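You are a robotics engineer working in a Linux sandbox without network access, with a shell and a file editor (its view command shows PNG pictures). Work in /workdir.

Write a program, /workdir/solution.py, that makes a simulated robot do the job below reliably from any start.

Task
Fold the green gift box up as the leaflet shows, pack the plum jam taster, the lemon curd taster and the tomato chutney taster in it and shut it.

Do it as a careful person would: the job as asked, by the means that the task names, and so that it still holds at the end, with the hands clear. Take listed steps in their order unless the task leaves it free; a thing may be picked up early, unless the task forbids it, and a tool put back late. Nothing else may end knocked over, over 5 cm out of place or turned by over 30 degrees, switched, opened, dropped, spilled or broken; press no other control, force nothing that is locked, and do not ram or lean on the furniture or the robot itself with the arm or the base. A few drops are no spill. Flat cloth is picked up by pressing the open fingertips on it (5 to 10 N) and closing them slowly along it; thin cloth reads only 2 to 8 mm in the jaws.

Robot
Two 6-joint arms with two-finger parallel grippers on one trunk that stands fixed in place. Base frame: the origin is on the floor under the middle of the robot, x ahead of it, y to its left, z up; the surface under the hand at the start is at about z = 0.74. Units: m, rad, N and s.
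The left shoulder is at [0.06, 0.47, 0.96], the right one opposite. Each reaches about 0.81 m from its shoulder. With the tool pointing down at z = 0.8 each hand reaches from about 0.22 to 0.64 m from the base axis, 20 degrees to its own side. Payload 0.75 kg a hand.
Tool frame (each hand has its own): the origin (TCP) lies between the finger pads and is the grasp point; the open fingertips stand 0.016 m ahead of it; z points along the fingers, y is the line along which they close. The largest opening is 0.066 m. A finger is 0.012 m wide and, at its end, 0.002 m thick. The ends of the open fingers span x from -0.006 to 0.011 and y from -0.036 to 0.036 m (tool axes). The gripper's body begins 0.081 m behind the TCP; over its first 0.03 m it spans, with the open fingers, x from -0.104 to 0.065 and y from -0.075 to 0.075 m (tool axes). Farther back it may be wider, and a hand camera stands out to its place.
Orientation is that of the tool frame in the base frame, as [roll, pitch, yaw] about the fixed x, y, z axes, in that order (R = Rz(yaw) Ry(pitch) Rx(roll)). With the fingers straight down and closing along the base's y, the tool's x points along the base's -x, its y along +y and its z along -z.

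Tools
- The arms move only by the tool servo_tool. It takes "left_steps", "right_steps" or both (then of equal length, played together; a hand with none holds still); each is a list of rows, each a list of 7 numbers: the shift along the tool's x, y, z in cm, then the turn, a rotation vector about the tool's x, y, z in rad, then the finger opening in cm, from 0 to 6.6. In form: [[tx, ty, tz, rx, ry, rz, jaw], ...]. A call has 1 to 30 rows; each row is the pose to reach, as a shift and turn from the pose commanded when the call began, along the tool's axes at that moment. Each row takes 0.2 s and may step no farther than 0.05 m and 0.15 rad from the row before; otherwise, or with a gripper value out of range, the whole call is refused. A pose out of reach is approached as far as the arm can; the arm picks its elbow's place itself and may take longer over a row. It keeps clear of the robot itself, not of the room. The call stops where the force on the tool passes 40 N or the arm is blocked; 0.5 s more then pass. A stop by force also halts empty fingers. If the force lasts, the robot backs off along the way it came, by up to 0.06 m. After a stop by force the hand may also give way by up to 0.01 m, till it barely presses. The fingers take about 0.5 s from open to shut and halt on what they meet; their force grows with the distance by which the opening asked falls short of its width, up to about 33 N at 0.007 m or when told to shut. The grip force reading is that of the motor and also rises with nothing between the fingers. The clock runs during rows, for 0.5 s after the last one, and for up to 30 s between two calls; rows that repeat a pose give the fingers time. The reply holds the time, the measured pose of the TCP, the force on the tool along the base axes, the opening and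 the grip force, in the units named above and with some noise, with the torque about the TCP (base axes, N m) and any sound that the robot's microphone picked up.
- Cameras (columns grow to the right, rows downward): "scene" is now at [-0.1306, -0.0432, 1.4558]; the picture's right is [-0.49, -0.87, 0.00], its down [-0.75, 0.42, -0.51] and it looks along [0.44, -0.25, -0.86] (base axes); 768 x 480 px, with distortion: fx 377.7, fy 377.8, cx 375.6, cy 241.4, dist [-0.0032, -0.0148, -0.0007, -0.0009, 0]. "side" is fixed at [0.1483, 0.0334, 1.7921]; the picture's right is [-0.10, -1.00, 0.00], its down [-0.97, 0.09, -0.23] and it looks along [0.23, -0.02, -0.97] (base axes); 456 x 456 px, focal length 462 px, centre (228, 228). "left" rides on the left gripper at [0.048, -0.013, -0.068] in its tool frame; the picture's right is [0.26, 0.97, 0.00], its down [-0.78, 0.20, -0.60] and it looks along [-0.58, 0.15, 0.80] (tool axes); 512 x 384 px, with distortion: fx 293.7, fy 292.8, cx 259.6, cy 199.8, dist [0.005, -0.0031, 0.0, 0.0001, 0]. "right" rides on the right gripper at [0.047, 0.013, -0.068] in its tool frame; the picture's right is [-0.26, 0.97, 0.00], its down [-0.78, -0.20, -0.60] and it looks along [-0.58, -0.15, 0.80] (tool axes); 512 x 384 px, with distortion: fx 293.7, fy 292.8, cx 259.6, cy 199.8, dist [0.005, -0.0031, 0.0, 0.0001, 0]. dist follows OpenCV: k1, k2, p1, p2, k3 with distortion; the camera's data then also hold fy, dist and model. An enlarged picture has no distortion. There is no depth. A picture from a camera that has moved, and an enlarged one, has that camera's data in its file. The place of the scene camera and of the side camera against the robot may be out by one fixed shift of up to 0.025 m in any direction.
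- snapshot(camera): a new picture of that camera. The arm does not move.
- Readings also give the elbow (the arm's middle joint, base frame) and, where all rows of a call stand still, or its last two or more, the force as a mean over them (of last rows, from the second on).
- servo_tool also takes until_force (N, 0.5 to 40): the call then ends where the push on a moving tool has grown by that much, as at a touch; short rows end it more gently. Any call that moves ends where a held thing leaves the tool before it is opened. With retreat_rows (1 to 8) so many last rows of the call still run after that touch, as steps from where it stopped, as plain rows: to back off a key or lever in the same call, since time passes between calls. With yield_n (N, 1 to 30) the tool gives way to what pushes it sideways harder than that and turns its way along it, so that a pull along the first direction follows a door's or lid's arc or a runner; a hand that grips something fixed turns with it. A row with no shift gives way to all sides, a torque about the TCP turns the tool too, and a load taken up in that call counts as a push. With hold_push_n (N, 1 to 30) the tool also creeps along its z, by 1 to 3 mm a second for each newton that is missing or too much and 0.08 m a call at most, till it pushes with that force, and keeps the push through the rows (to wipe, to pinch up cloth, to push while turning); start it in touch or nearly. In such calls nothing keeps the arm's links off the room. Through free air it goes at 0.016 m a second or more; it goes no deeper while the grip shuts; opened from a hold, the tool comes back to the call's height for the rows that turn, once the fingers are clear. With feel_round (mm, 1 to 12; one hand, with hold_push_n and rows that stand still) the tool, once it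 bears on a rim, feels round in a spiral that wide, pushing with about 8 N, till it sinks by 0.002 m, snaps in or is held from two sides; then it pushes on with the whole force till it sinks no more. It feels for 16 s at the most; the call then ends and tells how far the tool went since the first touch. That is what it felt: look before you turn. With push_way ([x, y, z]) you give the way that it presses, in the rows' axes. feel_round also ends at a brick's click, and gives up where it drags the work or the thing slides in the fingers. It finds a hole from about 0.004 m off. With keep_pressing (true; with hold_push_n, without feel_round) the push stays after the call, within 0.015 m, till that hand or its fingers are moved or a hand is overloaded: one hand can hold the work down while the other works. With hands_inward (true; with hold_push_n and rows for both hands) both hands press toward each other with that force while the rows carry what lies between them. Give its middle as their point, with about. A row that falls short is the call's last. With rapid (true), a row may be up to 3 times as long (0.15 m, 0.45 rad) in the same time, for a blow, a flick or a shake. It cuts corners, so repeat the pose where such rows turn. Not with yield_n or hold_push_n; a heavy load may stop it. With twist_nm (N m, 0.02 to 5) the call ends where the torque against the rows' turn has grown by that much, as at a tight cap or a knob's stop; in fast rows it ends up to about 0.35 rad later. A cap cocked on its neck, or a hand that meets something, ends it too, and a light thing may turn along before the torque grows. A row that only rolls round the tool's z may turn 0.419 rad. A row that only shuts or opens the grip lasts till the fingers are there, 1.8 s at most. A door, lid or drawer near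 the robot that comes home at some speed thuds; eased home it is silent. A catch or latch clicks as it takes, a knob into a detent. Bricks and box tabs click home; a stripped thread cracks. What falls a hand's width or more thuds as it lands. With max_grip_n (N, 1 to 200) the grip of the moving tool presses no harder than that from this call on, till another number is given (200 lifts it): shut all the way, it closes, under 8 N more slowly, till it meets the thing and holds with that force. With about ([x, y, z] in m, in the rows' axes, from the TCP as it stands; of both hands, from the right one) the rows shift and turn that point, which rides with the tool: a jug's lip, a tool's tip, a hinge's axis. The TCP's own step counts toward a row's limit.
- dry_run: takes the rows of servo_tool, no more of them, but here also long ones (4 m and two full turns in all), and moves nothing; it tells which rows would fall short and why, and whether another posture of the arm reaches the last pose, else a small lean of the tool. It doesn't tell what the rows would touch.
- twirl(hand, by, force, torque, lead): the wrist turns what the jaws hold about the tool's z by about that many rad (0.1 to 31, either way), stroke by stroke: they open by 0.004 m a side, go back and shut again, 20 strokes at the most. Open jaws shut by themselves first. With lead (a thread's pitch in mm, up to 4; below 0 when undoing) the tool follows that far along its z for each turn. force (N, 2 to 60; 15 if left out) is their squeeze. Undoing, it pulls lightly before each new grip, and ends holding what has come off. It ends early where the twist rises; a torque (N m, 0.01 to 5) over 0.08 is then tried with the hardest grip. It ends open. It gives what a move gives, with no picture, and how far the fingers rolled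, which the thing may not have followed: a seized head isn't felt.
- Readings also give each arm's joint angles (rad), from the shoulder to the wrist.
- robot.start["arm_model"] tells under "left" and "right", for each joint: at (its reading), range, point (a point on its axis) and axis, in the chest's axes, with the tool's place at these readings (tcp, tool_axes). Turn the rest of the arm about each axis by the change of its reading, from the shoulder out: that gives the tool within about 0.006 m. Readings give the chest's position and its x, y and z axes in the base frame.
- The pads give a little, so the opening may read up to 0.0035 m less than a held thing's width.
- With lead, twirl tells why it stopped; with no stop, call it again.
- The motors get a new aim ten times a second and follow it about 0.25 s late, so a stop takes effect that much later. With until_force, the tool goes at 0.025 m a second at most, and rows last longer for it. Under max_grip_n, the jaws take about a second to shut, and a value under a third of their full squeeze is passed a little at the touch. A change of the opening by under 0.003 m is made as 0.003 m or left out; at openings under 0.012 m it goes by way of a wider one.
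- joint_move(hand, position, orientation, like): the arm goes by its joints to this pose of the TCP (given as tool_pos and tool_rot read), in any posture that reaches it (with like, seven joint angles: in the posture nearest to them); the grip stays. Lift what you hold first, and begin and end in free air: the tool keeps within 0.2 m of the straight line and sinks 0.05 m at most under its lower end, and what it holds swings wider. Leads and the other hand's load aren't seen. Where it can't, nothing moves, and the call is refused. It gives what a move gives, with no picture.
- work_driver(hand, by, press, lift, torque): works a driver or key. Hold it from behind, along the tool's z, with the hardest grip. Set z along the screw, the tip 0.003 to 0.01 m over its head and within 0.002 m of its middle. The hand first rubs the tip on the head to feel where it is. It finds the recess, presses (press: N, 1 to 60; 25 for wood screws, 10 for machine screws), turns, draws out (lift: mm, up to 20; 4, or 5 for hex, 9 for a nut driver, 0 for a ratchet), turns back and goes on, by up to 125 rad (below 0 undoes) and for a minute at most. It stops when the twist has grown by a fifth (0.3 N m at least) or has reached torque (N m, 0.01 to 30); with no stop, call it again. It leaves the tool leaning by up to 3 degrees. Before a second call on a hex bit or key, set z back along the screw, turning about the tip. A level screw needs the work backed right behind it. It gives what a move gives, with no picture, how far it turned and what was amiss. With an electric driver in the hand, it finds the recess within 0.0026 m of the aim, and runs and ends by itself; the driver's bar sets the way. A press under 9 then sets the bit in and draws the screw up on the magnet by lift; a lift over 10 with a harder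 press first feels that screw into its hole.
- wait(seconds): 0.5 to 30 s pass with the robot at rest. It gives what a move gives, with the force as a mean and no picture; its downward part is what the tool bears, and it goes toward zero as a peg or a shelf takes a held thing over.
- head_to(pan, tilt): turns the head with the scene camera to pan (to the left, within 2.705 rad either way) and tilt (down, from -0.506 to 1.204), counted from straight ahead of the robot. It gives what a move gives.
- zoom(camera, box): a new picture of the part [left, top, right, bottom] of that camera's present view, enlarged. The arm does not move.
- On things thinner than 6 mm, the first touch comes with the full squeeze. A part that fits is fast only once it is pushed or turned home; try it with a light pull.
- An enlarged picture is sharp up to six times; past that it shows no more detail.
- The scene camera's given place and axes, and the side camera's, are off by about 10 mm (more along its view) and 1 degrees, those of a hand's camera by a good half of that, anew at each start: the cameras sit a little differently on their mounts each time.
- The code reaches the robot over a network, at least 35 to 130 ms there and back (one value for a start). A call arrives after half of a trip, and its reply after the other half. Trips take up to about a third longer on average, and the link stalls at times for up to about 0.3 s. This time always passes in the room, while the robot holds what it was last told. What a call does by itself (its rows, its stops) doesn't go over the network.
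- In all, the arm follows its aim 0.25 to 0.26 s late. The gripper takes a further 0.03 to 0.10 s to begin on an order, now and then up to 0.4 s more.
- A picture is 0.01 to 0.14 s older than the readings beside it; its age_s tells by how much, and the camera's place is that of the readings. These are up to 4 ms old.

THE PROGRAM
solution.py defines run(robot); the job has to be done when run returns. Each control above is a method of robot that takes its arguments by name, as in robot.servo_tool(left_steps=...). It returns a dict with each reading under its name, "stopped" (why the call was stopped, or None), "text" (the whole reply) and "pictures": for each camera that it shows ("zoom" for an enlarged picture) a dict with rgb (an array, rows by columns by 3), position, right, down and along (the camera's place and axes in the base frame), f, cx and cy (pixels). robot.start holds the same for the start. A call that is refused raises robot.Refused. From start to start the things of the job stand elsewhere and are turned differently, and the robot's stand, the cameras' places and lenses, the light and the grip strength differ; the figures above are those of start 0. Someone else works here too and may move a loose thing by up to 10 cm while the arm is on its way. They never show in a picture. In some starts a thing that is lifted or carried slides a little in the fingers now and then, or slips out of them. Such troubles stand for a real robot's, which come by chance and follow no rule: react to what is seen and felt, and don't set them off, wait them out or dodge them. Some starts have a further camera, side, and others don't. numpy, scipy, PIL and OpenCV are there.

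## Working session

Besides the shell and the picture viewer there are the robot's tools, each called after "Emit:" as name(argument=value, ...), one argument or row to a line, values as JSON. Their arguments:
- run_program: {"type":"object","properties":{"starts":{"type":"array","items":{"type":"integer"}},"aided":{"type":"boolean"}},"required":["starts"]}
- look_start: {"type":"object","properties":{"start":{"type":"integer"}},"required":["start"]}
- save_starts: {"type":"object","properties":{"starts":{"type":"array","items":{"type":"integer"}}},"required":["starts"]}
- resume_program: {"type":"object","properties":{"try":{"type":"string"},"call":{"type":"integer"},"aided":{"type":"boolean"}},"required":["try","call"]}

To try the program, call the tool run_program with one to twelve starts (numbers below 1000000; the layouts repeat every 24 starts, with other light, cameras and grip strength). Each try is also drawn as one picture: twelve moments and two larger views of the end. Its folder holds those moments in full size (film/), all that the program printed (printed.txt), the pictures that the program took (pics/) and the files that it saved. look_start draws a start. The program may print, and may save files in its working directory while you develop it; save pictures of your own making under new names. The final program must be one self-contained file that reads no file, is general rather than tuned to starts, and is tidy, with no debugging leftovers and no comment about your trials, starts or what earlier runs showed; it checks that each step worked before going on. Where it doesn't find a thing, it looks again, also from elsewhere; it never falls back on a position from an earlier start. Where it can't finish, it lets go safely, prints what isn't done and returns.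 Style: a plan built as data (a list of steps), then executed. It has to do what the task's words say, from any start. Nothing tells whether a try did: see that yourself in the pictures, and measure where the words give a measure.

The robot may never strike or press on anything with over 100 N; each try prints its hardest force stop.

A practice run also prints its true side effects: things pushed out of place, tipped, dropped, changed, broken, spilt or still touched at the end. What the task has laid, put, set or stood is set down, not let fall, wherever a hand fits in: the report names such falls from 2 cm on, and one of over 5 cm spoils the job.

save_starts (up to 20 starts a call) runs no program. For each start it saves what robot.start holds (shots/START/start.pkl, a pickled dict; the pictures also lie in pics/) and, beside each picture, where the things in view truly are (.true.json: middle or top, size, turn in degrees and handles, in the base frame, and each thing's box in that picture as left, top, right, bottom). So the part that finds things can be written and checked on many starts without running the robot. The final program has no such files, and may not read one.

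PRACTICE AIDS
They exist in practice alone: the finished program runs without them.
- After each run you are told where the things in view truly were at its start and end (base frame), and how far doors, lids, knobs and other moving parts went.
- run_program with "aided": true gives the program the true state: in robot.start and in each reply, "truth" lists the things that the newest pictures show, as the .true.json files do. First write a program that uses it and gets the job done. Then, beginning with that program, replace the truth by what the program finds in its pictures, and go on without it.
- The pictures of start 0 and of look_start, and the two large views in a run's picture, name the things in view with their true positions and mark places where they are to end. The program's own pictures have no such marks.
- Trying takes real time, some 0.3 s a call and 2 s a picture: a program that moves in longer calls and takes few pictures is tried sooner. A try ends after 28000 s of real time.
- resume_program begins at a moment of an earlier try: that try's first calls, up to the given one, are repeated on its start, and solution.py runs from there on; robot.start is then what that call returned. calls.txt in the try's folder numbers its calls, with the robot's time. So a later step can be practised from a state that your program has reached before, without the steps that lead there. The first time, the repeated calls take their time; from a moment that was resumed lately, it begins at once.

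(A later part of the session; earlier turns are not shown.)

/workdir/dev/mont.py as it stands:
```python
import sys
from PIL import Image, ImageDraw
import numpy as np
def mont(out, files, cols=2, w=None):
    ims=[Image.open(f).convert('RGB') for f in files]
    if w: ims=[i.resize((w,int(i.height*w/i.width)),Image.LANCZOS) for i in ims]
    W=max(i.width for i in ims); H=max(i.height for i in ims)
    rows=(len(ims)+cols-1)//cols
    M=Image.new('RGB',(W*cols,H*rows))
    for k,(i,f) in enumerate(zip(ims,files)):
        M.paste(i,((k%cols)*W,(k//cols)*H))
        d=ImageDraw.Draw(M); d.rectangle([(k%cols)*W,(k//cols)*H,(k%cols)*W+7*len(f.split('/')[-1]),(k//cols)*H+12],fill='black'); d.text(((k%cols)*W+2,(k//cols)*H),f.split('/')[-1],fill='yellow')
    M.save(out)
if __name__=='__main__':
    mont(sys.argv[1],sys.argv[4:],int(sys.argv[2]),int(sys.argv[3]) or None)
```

View /workdir/pics/a.png

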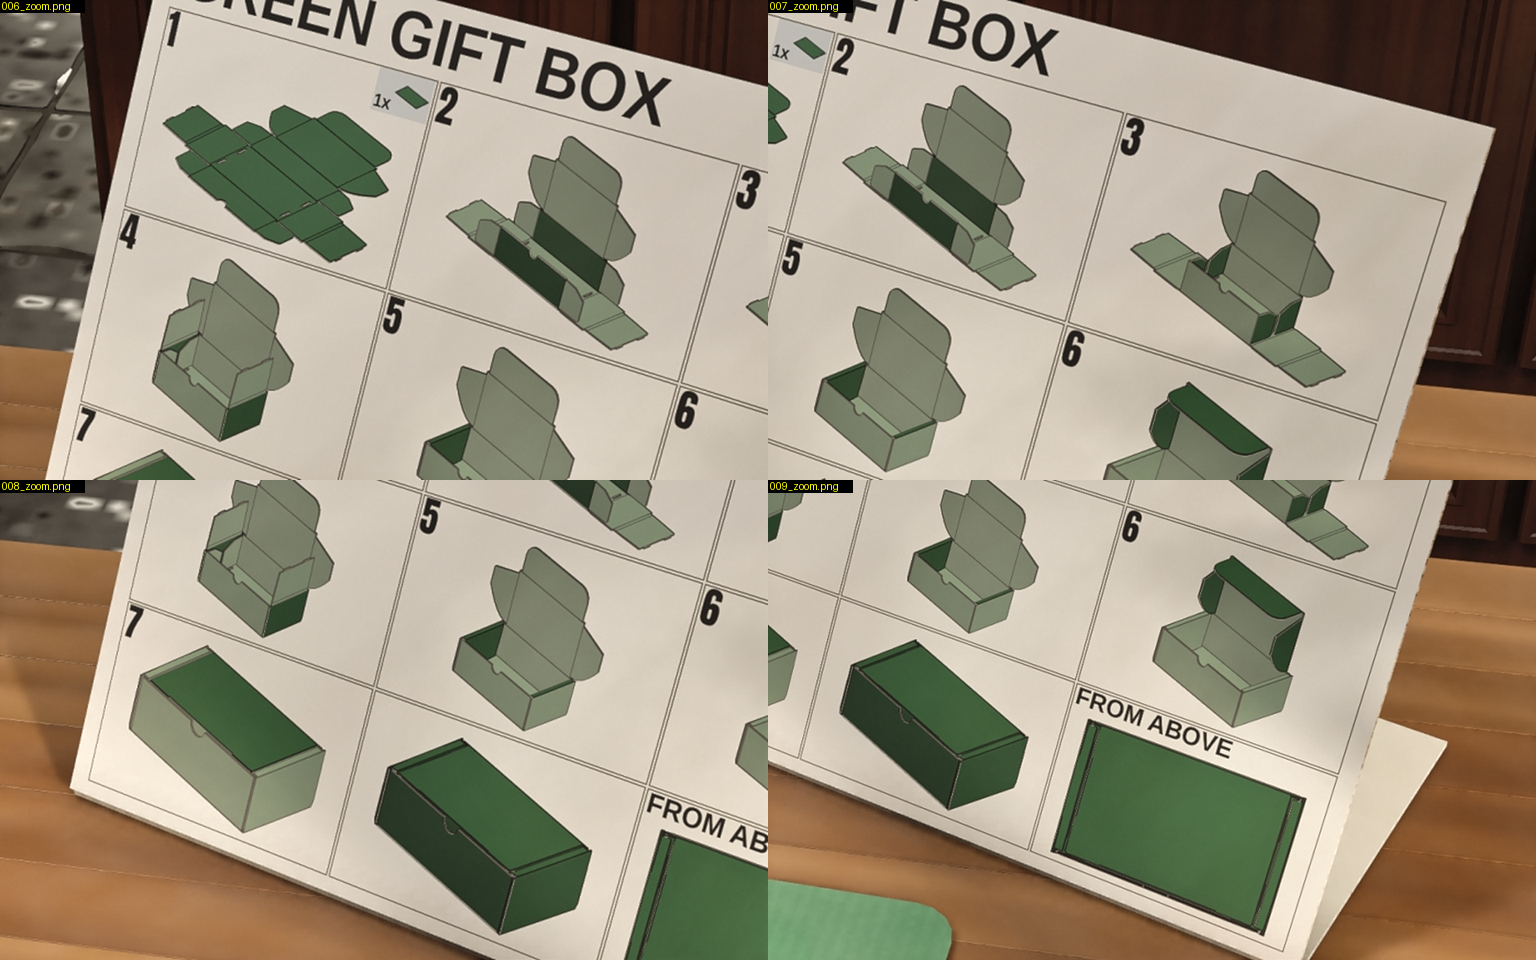

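View /workdir/pics/b.png

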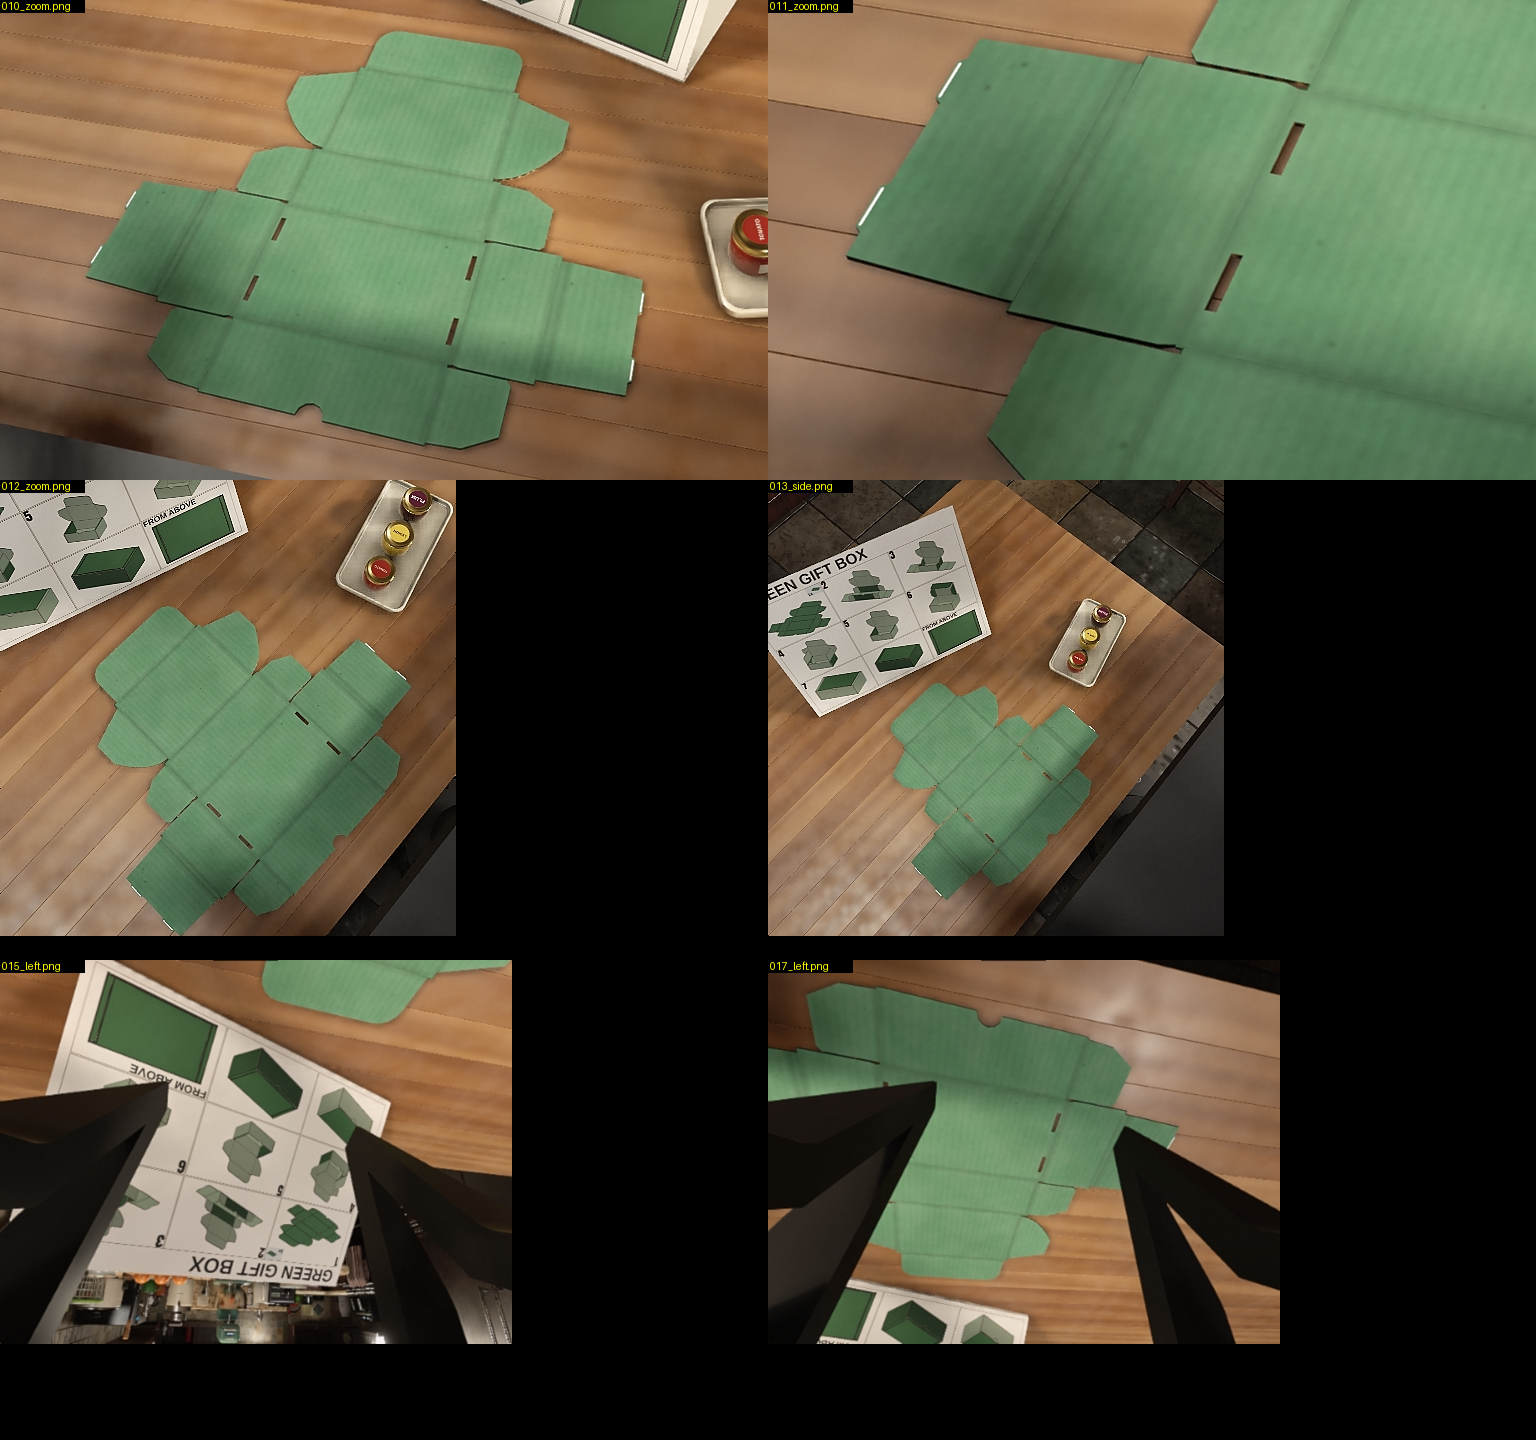

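```bash
cd /workdir; cat > solution.py <<'EOF'
import numpy as np, pickle, time
def run(robot):
    r=robot.joint_move(hand='left',position=[0.30,0.55,1.05],orientation=[np.pi,0,np.pi])
    r=robot.joint_move(hand='right',position=[0.30,-0.45,1.05],orientation=[np.pi,0,np.pi])
    r=robot.head_to(pan=0.3,tilt=0.9)
    r=robot.snapshot(camera='scene')
    def proj(p,X):
        d=np.array(X)-p['position']; z=d@p['along']; return np.array([p['cx']+p['f']*(d@p['right'])/z,p['cy']+p['f']*(d@p['down'])/z])
    sc=r['pictures']['scene']
    r=robot.snapshot(camera='side'); sd=r['pictures']['side']
    for X in [(0.33,0.12),(0.33,0.35),(0.5,0.12),(0.5,0.35),(0.6,0.23)]:
        u=proj(sd,[*X,0.743]); robot.zoom(camera='side',box=[u[0]-55,u[1]-55,u[0]+55,u[1]+55])
    from scipy.spatial.transform import Rotation as Rot
    c=np.array([0.33,0.23,0.85])
    v=c-sc['position']; v/=np.linalg.norm(v)
    # finger axis across the line of sight
    z=np.array([0,-1,-0.3]); z=z-v*(z@v); z/=np.linalg.norm(z)
    w=np.cross(z,v)
    for a in [0,45,90,135,180]:
        x=np.cos(np.radians(a))*(-v)+np.sin(np.radians(a))*w
        R=np.c_[x,np.cross(z,x),z]
        try:
            r=robot.joint_move(hand='left',position=list(c),orientation=list(Rot.from_matrix(R).as_euler('xyz')))
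        except robot.Refused as e:
            print('refused',e); continue
        print(a,r['left_tool_pos'],r['left_tool_rot'],r['left_joint angles'])
        u=proj(sc,c-0.07*z); robot.zoom(camera='scene',box=[u[0]-80,u[1]-50,u[0]+80,u[1]+50])
    r=robot.joint_move(hand='left',position=[0.25,0.25,0.95],orientation=[np.pi,0,np.pi])
    t=time.time()
    r=robot.servo_tool(left_steps=[[0,0,1,0,0,0,3.0],[0,0,2,0,0,0,3.0]]); print(time.time()-t); print(r['text']); print(type(r['pictures']),list(r['pictures'].keys()))
    r=robot.dry_run(left_steps=[[0,0,1,0,0,0,3.0],[60,0,2,0,0,0,3.0]]); print(r['text'])
    r=robot.snapshot(camera='left')
    r=robot.servo_tool(left_steps=[[0,0,0,0,0,0,0.0]]); print(r['text'])
    r=robot.snapshot(camera='left')
EOF
```

```text
(no output)
```

Emit:
run_program(
  starts=[17],
)

```text
start 17: the program ran to its end; ended at 20 s after 26 calls; force stops 0; side effects: none; picture: runs/005_start17/film.png
truly, at the start (base frame, m): green gift box middle [0.381, 0.233, 0.741], turned -92.0 degrees; plum jam taster middle [0.49, -0.208, 0.764], turned 13.0 degrees; green gift box inside top [0.385, 0.233, 0.743], turned -92.0 degrees; lemon curd taster middle [0.476, -0.147, 0.764], turned 13.0 degrees; tomato chutney taster middle [0.461, -0.085, 0.764], turned 13.0 degrees; green gift box right front ear middle [0.289, 0.122, 0.741], turned to -0.0 degrees (shut 90.0, open 0.0); green gift box right outer wall middle [0.376, 0.108, 0.741], turned to -0.0 degrees (shut 90.0, open 0.0); green gift box front wall middle [0.293, 0.237, 0.741], turned to 0.0 degrees (shut 90.0, open 0.0); green gift box right wall top middle [0.375, 0.072, 0.741], turned to 0.0 degrees (shut 90.0, open 0.0); green gift box right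 inner wall middle [0.373, 0.037, 0.741], turned to 0.0 degrees (shut 90.0, open 0.0); green gift box right back ear middle [0.464, 0.115, 0.741], turned to 0.0 degrees (shut 90.0, open 0.0); green gift box back wall middle [0.47, 0.23, 0.741], turned to -0.0 degrees (shut 90.0, open 0.0); green gift box left front ear middle [0.298, 0.352, 0.741], turned to -0.0 degrees (shut 90.0, open 0.0); taster tray middle [0.476, -0.147, 0.746], turned 13.0 degrees; green gift box left outer wall middle [0.386, 0.359, 0.741], turned to -0.0 degrees (shut 90.0, open 0.0); green gift box right lid wing middle [0.554, 0.121, 0.741], turned to 0.0 degrees (shut 90.0, open 0.0)
truly, at the end (base frame, m): green gift box middle [0.381, 0.233, 0.741], turned -92.0 degrees; plum jam taster middle [0.49, -0.208, 0.764], turned 13.0 degrees; green gift box inside top [0.385, 0.233, 0.743], turned -92.0 degrees; lemon curd taster middle [0.476, -0.147, 0.764], turned 13.0 degrees; tomato chutney taster middle [0.461, -0.085, 0.764], turned 13.0 degrees; green gift box front wall middle [0.293, 0.237, 0.741], turned to 0.0 degrees (shut 90.0, open 0.0); green gift box left front ear middle [0.298, 0.352, 0.741], turned to -0.0 degrees (shut 90.0, open 0.0); green gift box right front ear middle [0.289, 0.122, 0.741], turned to -0.0 degrees (shut 90.0, open 0.0); green gift box left outer wall middle [0.386, 0.359, 0.741], turned to -0.0 degrees (shut 90.0, open 0.0); green gift box left wall top middle [0.388, 0.395, 0.741], turned to 0.0 degrees (shut 90.0, open 0.0); green gift box right outer wall middle [0.376, 0.108, 0.741], turned to -0.0 degrees (shut 90.0, open 0.0); green gift box back wall middle [0.47, 0.23, 0.741], turned to -0.0 degrees (shut 90.0, open 0.0); green gift box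 left inner wall middle [0.389, 0.43, 0.741], turned to 0.0 degrees (shut 90.0, open 0.0); green gift box right wall top middle [0.375, 0.072, 0.741], turned to 0.0 degrees (shut 90.0, open 0.0); green gift box left back ear middle [0.473, 0.345, 0.741], turned to 0.0 degrees (shut 90.0, open 0.0); green gift box right inner wall middle [0.373, 0.037, 0.741], turned to 0.0 degrees (shut 90.0, open 0.0)
truly, parts that move: green gift box right front ear turns from 90 (shut) to 0 (open) degrees: -0 at the start, -0 to -0 on the way, -0 at the end; green gift box right outer wall turns from 90 (shut) to 0 (open) degrees: -0 at the start, -0 to -0 on the way, -0 at the end; green gift box front wall turns from 90 (shut) to 0 (open) degrees: 0 at the start, 0 to 0 on the way, 0 at the end; green gift box right wall top turns from 90 (shut) to 0 (open) degrees: 0 at the start, 0 to 0 on the way, 0 at the end; green gift box right inner wall turns from 90 (shut) to 0 (open) degrees: 0 at the start, 0 to 0 on the way, 0 at the end; green gift box right back ear turns from 90 (shut) to 0 (open) degrees: 0 at the start, 0 to 0 on the way, 0 at the end; green gift box back wall turns from 90 (shut) to 0 (open) degrees: -0 at the start, -0 to -0 on the way, -0 at the end; green gift box left front ear turns from 90 (shut) to 0 (open) degrees: -0 at the start, -0 to -0 on the way, -0 at the end
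0 [0.3313, 0.2314, 0.8482] [-2.087, -0.906, -2.709] [0.178, 0.483, 0.0, 2.384, 1.667, 1.223, -0.312]
45 [0.3304, 0.2317, 0.8472] [2.627, -1.212, -1.014] [0.178, 0.485, 0.0, 2.388, 1.67, 1.22, 0.464]
90 [0.3303, 0.2315, 0.8468] [1.944, -0.569, -0.195] [0.178, 0.485, 0.0, 2.388, 1.672, 1.22, 1.248]
135 [0.3298, 0.2317, 0.846] [1.89, 0.181, 0.071] [0.18, 0.487, 0.0, 2.389, 1.67, 1.218, 2.04]
180 [0.3298, 0.2316, 0.8458] [2.098, 0.908, 0.443] [0.18, 0.487, 0.0, 2.389, 1.67, 1.216, 2.826]
0.767937183380127
time: 18.4
left_tool_pos: [0.2503, 0.2512, 0.9295]
left_tool_rot: [3.14, -0.007, -3.131]
left_force: [0.7, 0.2, 1.0]
left_ft_torque: [0.02, 0.05, 0.02]
left_width: 0.03
left_gripper_force: 0.0
left_joint angles: [0.852, -0.119, 0.0, 2.159, 0.005, 1.108, 0.859]
left_elbow: [0.076, 0.452, 1.265]
right_tool_pos: [0.2994, -0.4494, 1.0451]
right_tool_rot: [-3.141, -0.017, -3.138]
right_force: [1.5, 0.8, 0.6]
right_ft_torque: [-0.01, 0.04, -0.04]
right_width: 0.066
right_gripper_force: 0.0
right_joint angles: [0.086, -0.38, 0.0, 2.004, 0.002, 1.536, 0.08]
right_elbow: [0.0041, -0.475, 1.261]
left joints allow a turn about the tool's z of: [3.84, -2.094]
chest position: [0.0001, -0.0001, 0.9601]
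chest axes: [[1.0, 0.0, 0.0], [0.0, 1.0, 0.0], [0.0, 0.0, 1.0]]
head pan, tilt: [0.3, 0.901]
<class 'dict'> []
every row is in reach
time: 19.6
left_tool_pos: [0.2498, 0.2524, 0.927]
left_tool_rot: [3.131, -0.007, -3.139]
left_force: [-0.4, 1.4, -0.4]
left_mean force: [-0.01, 0.94, 0.55]
left_ft_torque: [-0.04, 0.02, -0.05]
left_width: 0.0
left_gripper_force: 18.7
left_joint angles: [0.855, -0.113, 0.0, 2.162, -0.002, 1.107, 0.859]
left_elbow: [0.076, 0.4511, 1.2649]
right_tool_pos: [0.2993, -0.4495, 1.0451]
right_tool_rot: [-3.141, -0.017, -3.138]
right_force: [1.8, 1.0, 0.9]
right_mean force: [1.55, 0.49, 0.56]
right_ft_torque: [0.0, 0.03, -0.04]
right_width: 0.066
right_gripper_force: 0.1
right_joint angles: [0.086, -0.38, 0.0, 2.004, 0.002, 1.536, 0.08]
right_elbow: [0.0041, -0.475, 1.261]
left joints allow a turn about the tool's z of: [3.84, -2.094]
chest position: [0.0001, -0.0001, 0.9601]
chest axes: [[1.0, 0.0, 0.0], [0.0, 1.0, 0.0], [0.0, 0.0, 1.0]]
head pan, tilt: [0.3, 0.901]
```

```bash
cd /workdir; ls runs/005_start17/pics/*.png | tr '\n' ' '; python3 dev/mont.py pics/a.png 2 0 runs/005_start17/pics/01[3-9]_zoom.png runs/005_start17/pics/02*_zoom.png runs/005_start17/pics/027_left.png
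```

```text
runs/005_start17/pics/000_left.png runs/005_start17/pics/000_right.png runs/005_start17/pics/000_scene.png runs/005_start17/pics/000_side.png runs/005_start17/pics/005_scene.png runs/005_start17/pics/006_side.png runs/005_start17/pics/007_zoom.png runs/005_start17/pics/008_zoom.png runs/005_start17/pics/009_zoom.png runs/005_start17/pics/010_zoom.png runs/005_start17/pics/011_zoom.png runs/005_start17/pics/013_zoom.png runs/005_start17/pics/015_zoom.png runs/005_start17/pics/018_zoom.png runs/005_start17/pics/020_zoom.png runs/005_start17/pics/022_zoom.png runs/005_start17/pics/027_left.png runs/005_start17/pics/029_left.png 
```

View /workdir/pics/a.png

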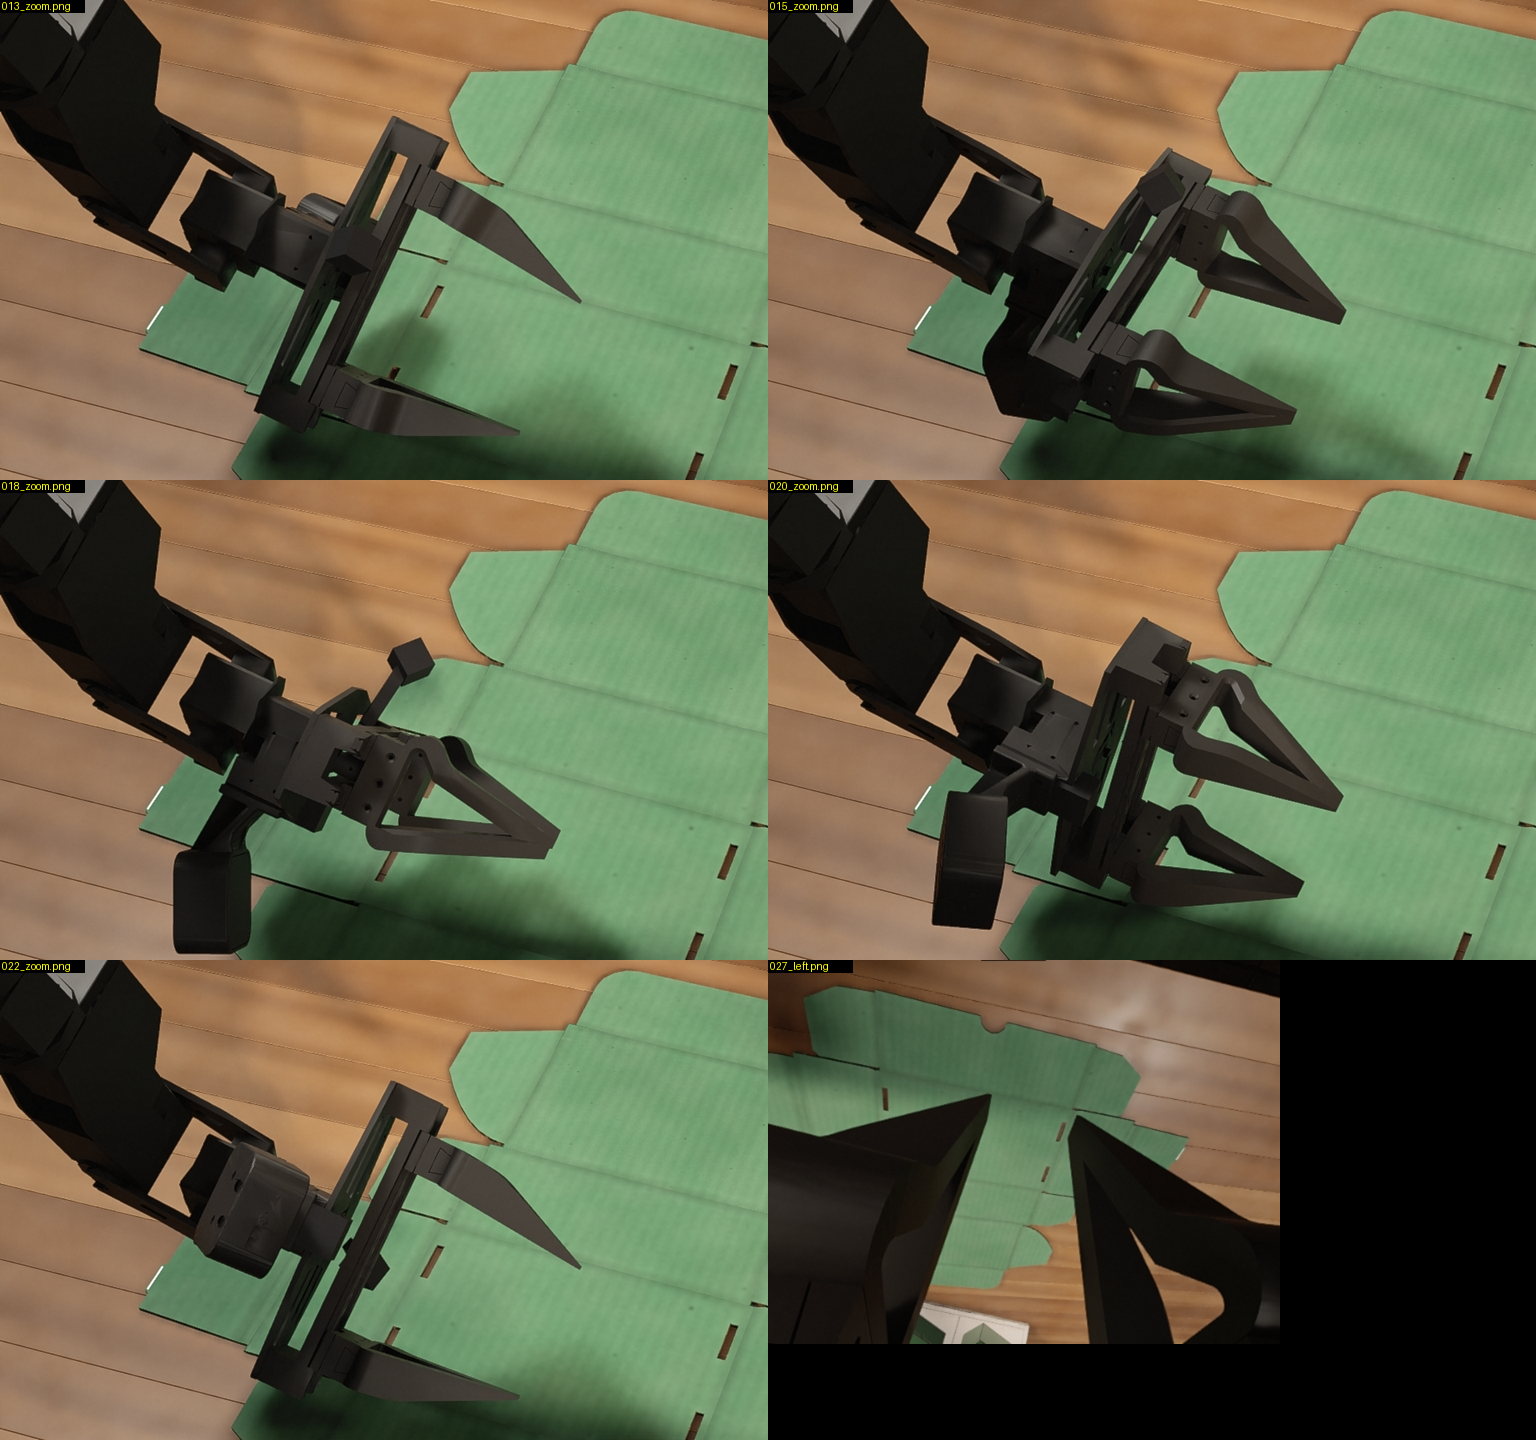

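```bash
cd /workdir; cat > dev/util.py <<'EOF'
import json, numpy as np, cv2
from PIL import Image
from scipy.spatial.transform import Rotation as Rot
def load(path):
    p=json.load(open(path.replace('.png','.json')))
    for k in ('position','right','down','along','dist'):
        if k in p: p[k]=np.array(p[k],float)
    p['rgb']=np.array(Image.open(path).convert('RGB')); return p
def proj(p,X):
    d=np.asarray(X,float)-p['position']; z=d@p['along']; x=(d@p['right'])/z; y=(d@p['down'])/z
    if 'dist' in p:
        k1,k2,p1,p2,k3=p['dist']; r2=x*x+y*y; g=1+k1*r2+k2*r2*r2
        x,y=x*g+2*p1*x*y+p2*(r2+2*x*x), y*g+p1*(r2+2*y*y)+2*p2*x*y
    return np.stack([p['cx']+p['f']*x,p['cy']+p.get('fy',p['f'])*y],-1)
def rectify(p,o,ex,ey,xr,yr,s=4,grid=10):
    xs=np.arange(xr[0],xr[1],1/s); ys=np.arange(yr[1],yr[0],-1/s)
    X=np.asarray(o)+(xs[None,:,None]*np.asarray(ex)+ys[:,None,None]*np.asarray(ey))/1000
    u=proj(p,X).astype(np.float32)
    im=cv2.remap(p['rgb'],u[...,0],u[...,1],cv2.INTER_CUBIC)
    if grid:
        ov=im.copy()
        for x in range(int(np.ceil(xr[0]/grid))*grid,int(xr[1]),grid):
            c=int((x-xr[0])*s); cv2.line(ov,(c,0),(c,im.shape[0]),(255,255,255) if x else (255,0,0),1)
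        for y in range(int(np.ceil(yr[0]/grid))*grid,int(yr[1]),grid):
            c=int((yr[1]-y)*s); cv2.line(ov,(0,c),(im.shape[1],c),(255,255,255) if y else (255,0,0),1)
        im=cv2.addWeighted(im,0.75,ov,0.25,0)
        for x in range(int(np.ceil(xr[0]/grid/2))*grid*2,int(xr[1]),grid*2): cv2.putText(im,str(x),(int((x-xr[0])*s)-8,12),0,0.35,(255,255,0))
        for y in range(int(np.ceil(yr[0]/grid/2))*grid*2,int(yr[1]),grid*2): cv2.putText(im,str(y),(2,int((yr[1]-y)*s)+4),0,0.35,(255,255,0))
    return im
EOF
cat > dev/t1.py <<'EOF'
from util import *
R='/workdir/runs/005_start17/pics/'
p=load(R+'022_zoom.png'); p['rgb']=(255*(p['rgb']/255)**0.6).astype(np.uint8)
M=Rot.from_euler('xyz',[2.098, 0.908, 0.443]).as_matrix(); o=np.array([0.3298, 0.2316, 0.8458])
a=rectify(p,o,M[:,2],M[:,1],(-220,40),(-100,100),s=3)
p=load(R+'018_zoom.png'); p['rgb']=(255*(p['rgb']/255)**0.6).astype(np.uint8)
M=Rot.from_euler('xyz',[1.944, -0.569, -0.195]).as_matrix(); o=np.array([0.3303, 0.2315, 0.8468])
b=rectify(p,o,M[:,2],M[:,0],(-220,40),(-120,80),s=3)
Image.fromarray(np.hstack([a,b])).save('/workdir/pics/a.png')
EOF
cd dev; python3 t1.py
```

```text
(no output)
```

View /workdir/pics/a.png

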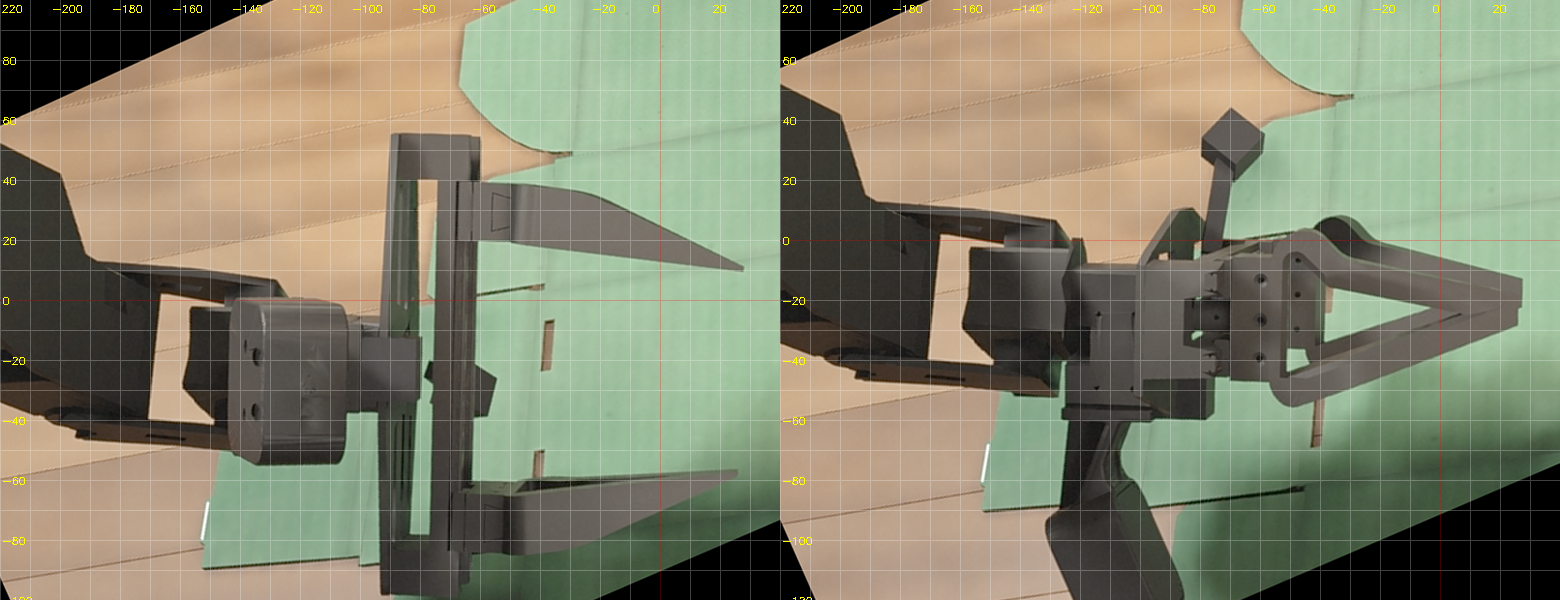

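```bash
cd /workdir/dev; cat > t2.py <<'EOF'
from util import *
R='/workdir/runs/005_start17/pics/'
a=np.radians(-2.2); ex=np.array([np.cos(a),np.sin(a),0]); ey=np.array([-np.sin(a),np.cos(a),0])
import sys
o=np.array([0.381,0.233,0.743])+ex*float(sys.argv[1])/1000+ey*float(sys.argv[2])/1000
a+=np.radians(float(sys.argv[3])); ex=np.array([np.cos(a),np.sin(a),0]); ey=np.array([-np.sin(a),np.cos(a),0])
acc=0;w=0
for k in range(7,12):
    p=load(R+'%03d_zoom.png'%k)
    im=rectify(p,o,-ey,ex,(-240,240),(-130,300),s=3,grid=0).astype(float)
    q=dict(p); q['rgb']=np.zeros_like(p['rgb']); q['rgb'][4:-4,4:-4]=255
    m=rectify(q,o,-ey,ex,(-240,240),(-130,300),s=3,grid=0)[...,:1]>250
    acc=acc+im*m; w=w+m
im=(acc/np.maximum(w,1)).astype(np.uint8)
Image.fromarray(im).save('/workdir/pics/blank_raw.png')
im=im.copy(); ov=im.copy(); s=3
for x in range(-240,240,20):
    cv2.line(ov,((x+240)*s,0),((x+240)*s,2000),(255,255,255),1); cv2.putText(im,str(x),((x+240)*s-8,12),0,0.35,(255,255,0))
for y in range(-120,300,20):
    cv2.line(ov,(0,(300-y)*s),(2000,(300-y)*s),(255,255,255),1); cv2.putText(im,str(y),(2,(300-y)*s+4),0,0.35,(255,255,0))
Image.fromarray(cv2.addWeighted(im,0.8,ov,0.2,0)).save('/workdir/pics/a.png')
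EOF
python3 t2.py 0 0 0
```

```text
(no output)
```

View /workdir/pics/a.png

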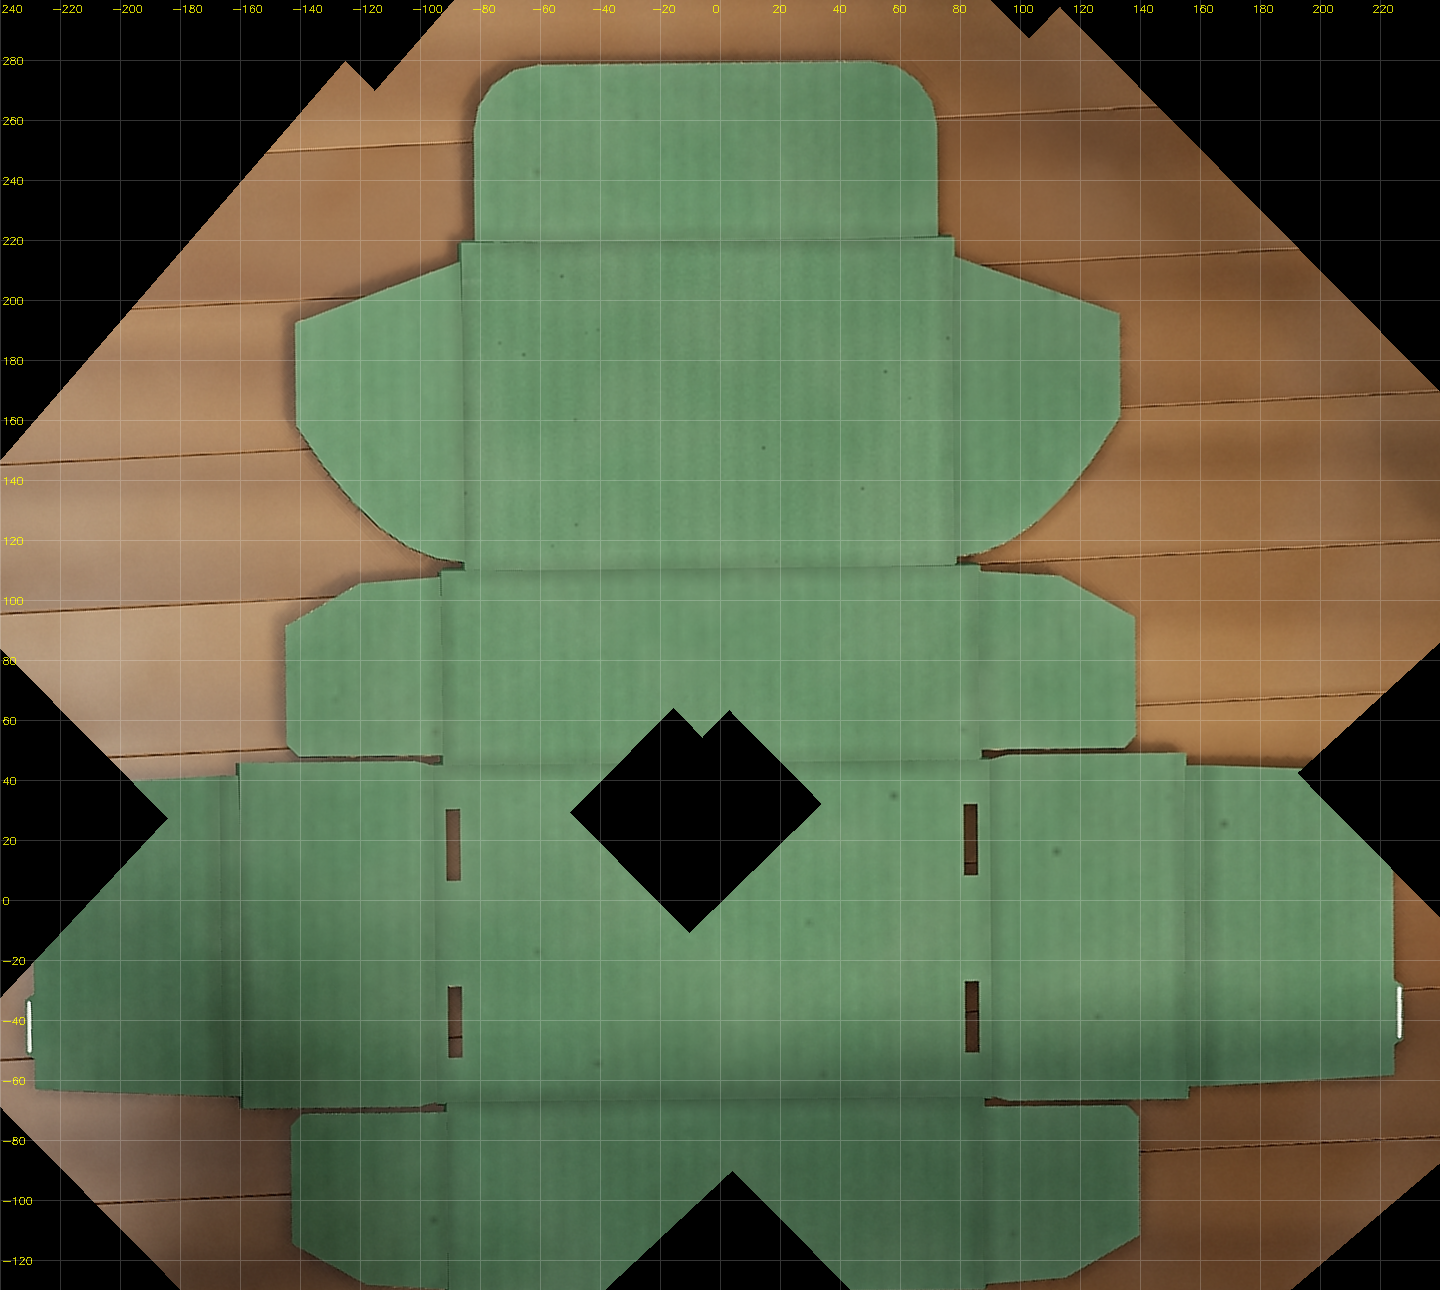

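```bash
cd /workdir/dev; cat > lib0.py <<'EOF'
import numpy as np, pickle, cv2
from scipy.spatial.transform import Rotation as Rot
rad=np.radians
def pose(R,p):
    T=np.eye(4); T[:3,:3]=R; T[:3,3]=p; return T
def rot(ax,deg): return Rot.from_euler(ax,deg,degrees=True).as_matrix()
inv=np.linalg.inv
TIP=0.016
def tool(tip,z,y):
    """pose in box frame (mm): fingertip at tip, fingers along z, closing along y"""
    z=np.array(z,float); z/=np.linalg.norm(z); y=np.array(y,float); y-=z*(y@z); y/=np.linalg.norm(y)
    return pose(np.c_[np.cross(y,z),y,z],np.array(tip)/1000-TIP*z)
def between(A,B,t):
    r=Rot.from_matrix(A[:3,:3].T@B[:3,:3]).as_rotvec()
    return pose(A[:3,:3]@Rot.from_rotvec(r*t).as_matrix(),A[:3,3]*(1-t)+B[:3,3]*t)
def gap(A,B): return np.linalg.norm(A[:3,3]-B[:3,3]),Rot.from_matrix(A[:3,:3].T@B[:3,:3]).magnitude()
class Dev:
    def __init__(s,robot):
        s.robot=robot; s.r=robot.start
        s.cmd={h:s.read(h) for h in('left','right')}; s.jaw={h:s.r[h+'_width']*100 for h in s.cmd}
        s.findbox()
    def findbox(s):
        b=[t for t in s.r['truth'] if t['name']=='green gift box'][0]
        s.B=pose(rot('z',b['yaw']+90),[*b['centre'][:2],0.74])
    def read(s,h): return pose(Rot.from_euler('xyz',s.r[h+'_tool_rot']).as_matrix(),s.r[h+'_tool_pos'])
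    def tip(s,h,T=None):
        T=inv(s.B)@(s.read(h) if T is None else T); return (T[:3,3]+TIP*T[:3,2])*1000
    def jump(s,h,T,box=True):
        T=s.B@T if box else T
        s.r=s.robot.joint_move(hand=h,position=list(T[:3,3]),orientation=list(Rot.from_matrix(T[:3,:3]).as_euler('xyz'))); s.cmd[h]=T
    def go(s,left=None,right=None,jl=None,jr=None,step=0.02,turn=0.12,**kw):
        P={h:[s.B@T for T in (v if isinstance(v,list) else [v])] for h,v in(('left',left),('right',right)) if v is not None}
        for h,j in(('left',jl),('right',jr)):
            if j is not None:
                s.jaw[h]=j
        n=max(len(v) for v in P.values())
        rows={h:[] for h in P}; prev=dict(s.cmd)
        for i in range(n):
            tg={h:v[min(i,len(v)-1)] for h,v in P.items()}
            m=max(1,*[int(np.ceil(max(gap(prev[h],tg[h])[0]/step,gap(prev[h],tg[h])[1]/turn)-1e-6)) for h in P])
            for h in P:
                rows[h]+=[between(prev[h],tg[h],(k+1)/m) for k in range(m)]; prev[h]=tg[h]
        N=len(next(iter(rows.values())))
        for a in range(0,N,30):
            args={}
            for h in P:
                D=[inv(s.cmd[h])@T for T in rows[h][a:a+30]]
                args[h+'_steps']=[[*(d[:3,3]*100),*Rot.from_matrix(d[:3,:3]).as_rotvec(),s.jaw[h]] for d in D]
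            s.r=s.robot.servo_tool(**args,**kw)
            if s.r['stopped']:
                print('STOP',s.r['stopped'])
                for h in P: s.cmd[h]=s.read(h)
                return s.r
            for h in P: s.cmd[h]=rows[h][a:a+30][-1]
        return s.r
    def ang(s,keys=None):
        o={}
        for t in s.r['truth']:
            if 'now' in t:
                k=''.join(w[0] for w in t['name'].split()[3:]); o[k]=round(t['now'])
        return ' '.join(f'{k}={v}' for k,v in sorted(o.items()) if (keys is None and v!=0) or (keys and k in keys))
    def show(s,tag,hands='lr',keys=None):
        out=f"{tag} t={s.r['time']}"
        for h in('left','right'):
            if h[0] in hands:
                out+=f" {h[0]} cmd{np.round(s.tip(h,s.cmd[h])).astype(int)} at{np.round(s.tip(h),1)} F{np.round(s.B[:3,:3].T@s.r[h+'_force']).astype(int)}"
        b=[t for t in s.r['truth'] if t['name']=='green gift box'][0]
        c=(inv(s.B)@[*b['centre'],1])[:3]*1000
        print(out,'| box',np.round(c).astype(int),b['yaw'],b['tilt'],s.ang(keys))
    def look(s,at=(0,0,30),w=130,cam='scene'):
        if not hasattr(s,'cams'): s.cams={}
        if cam not in s.cams: s.cams[cam]=s.robot.snapshot(camera=cam)['pictures'][cam]
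        p=s.cams[cam]; d=(s.B@[*(np.array(at)/1000),1])[:3]-p['position']; z=d@p['along']
        u=p['cx']+p['f']*(d@p['right'])/z; v=p['cy']+p['f']*(d@p['down'])/z
        H,W=p['rgb'].shape[:2]; hw=w/1000*p['f']/z; hh=hw*H/W
        s.r=s.robot.zoom(camera=cam,box=[max(0,u-hw),max(0,v-hh),min(W,u+hw),min(H,v+hh)]); return s.r['pictures']['zoom']
EOF
cat > e1.py <<'EOF'
def run(robot):
    d=Dev(robot)
    robot.head_to(pan=0.1,tilt=1.0)
    zr=(0,0.6,-0.8); yr=(0,0.8,0.6)
    d.go(right=tool((10,-40,120),zr,yr),jr=0,step=0.04)
    d.go(right=tool((10,-40,20),zr,yr))
    for z in(5,0,-5,-10): d.go(right=tool((10,-40,z),zr,yr)); d.show('pin','r')
    zl=(0,-0.5,-0.87); yl=(0,0.87,-0.5)
    zl=(0,0,-1); yl=(-1,0,0)
    L=lambda u,z: tool((u,45,z),zl,yl)
    d.go(left=L(-135,100),jl=0,step=0.04)
    d.go(left=L(-135,20))
    for z in(5,0,-4): d.go(left=L(-135,z)); d.show('down','l')
    d.look((-80,0,20),150)
    for u in(-130,-125,-120,-116,-112): d.go(left=L(u,-3)); d.show('in','l')
    d.look((-80,0,20),150)
    for a in(5,10,15,20,30,45,60,75,90):
        d.go(left=L(-56.5-56*np.cos(rad(a)),56*np.sin(rad(a))-2),step=0.004); d.show(f'arc{a}','l')
        if a in(20,60): d.look((-80,0,20),150)
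    d.go(left=L(-130,70)); d.show('rel','l')
    for k in range(3): d.r=robot.wait(seconds=10); d.show('wait','')
    d.look((-80,0,20),150)
EOF
cat lib0.py e1.py > ../solution.py
```

```text
(no output)
```

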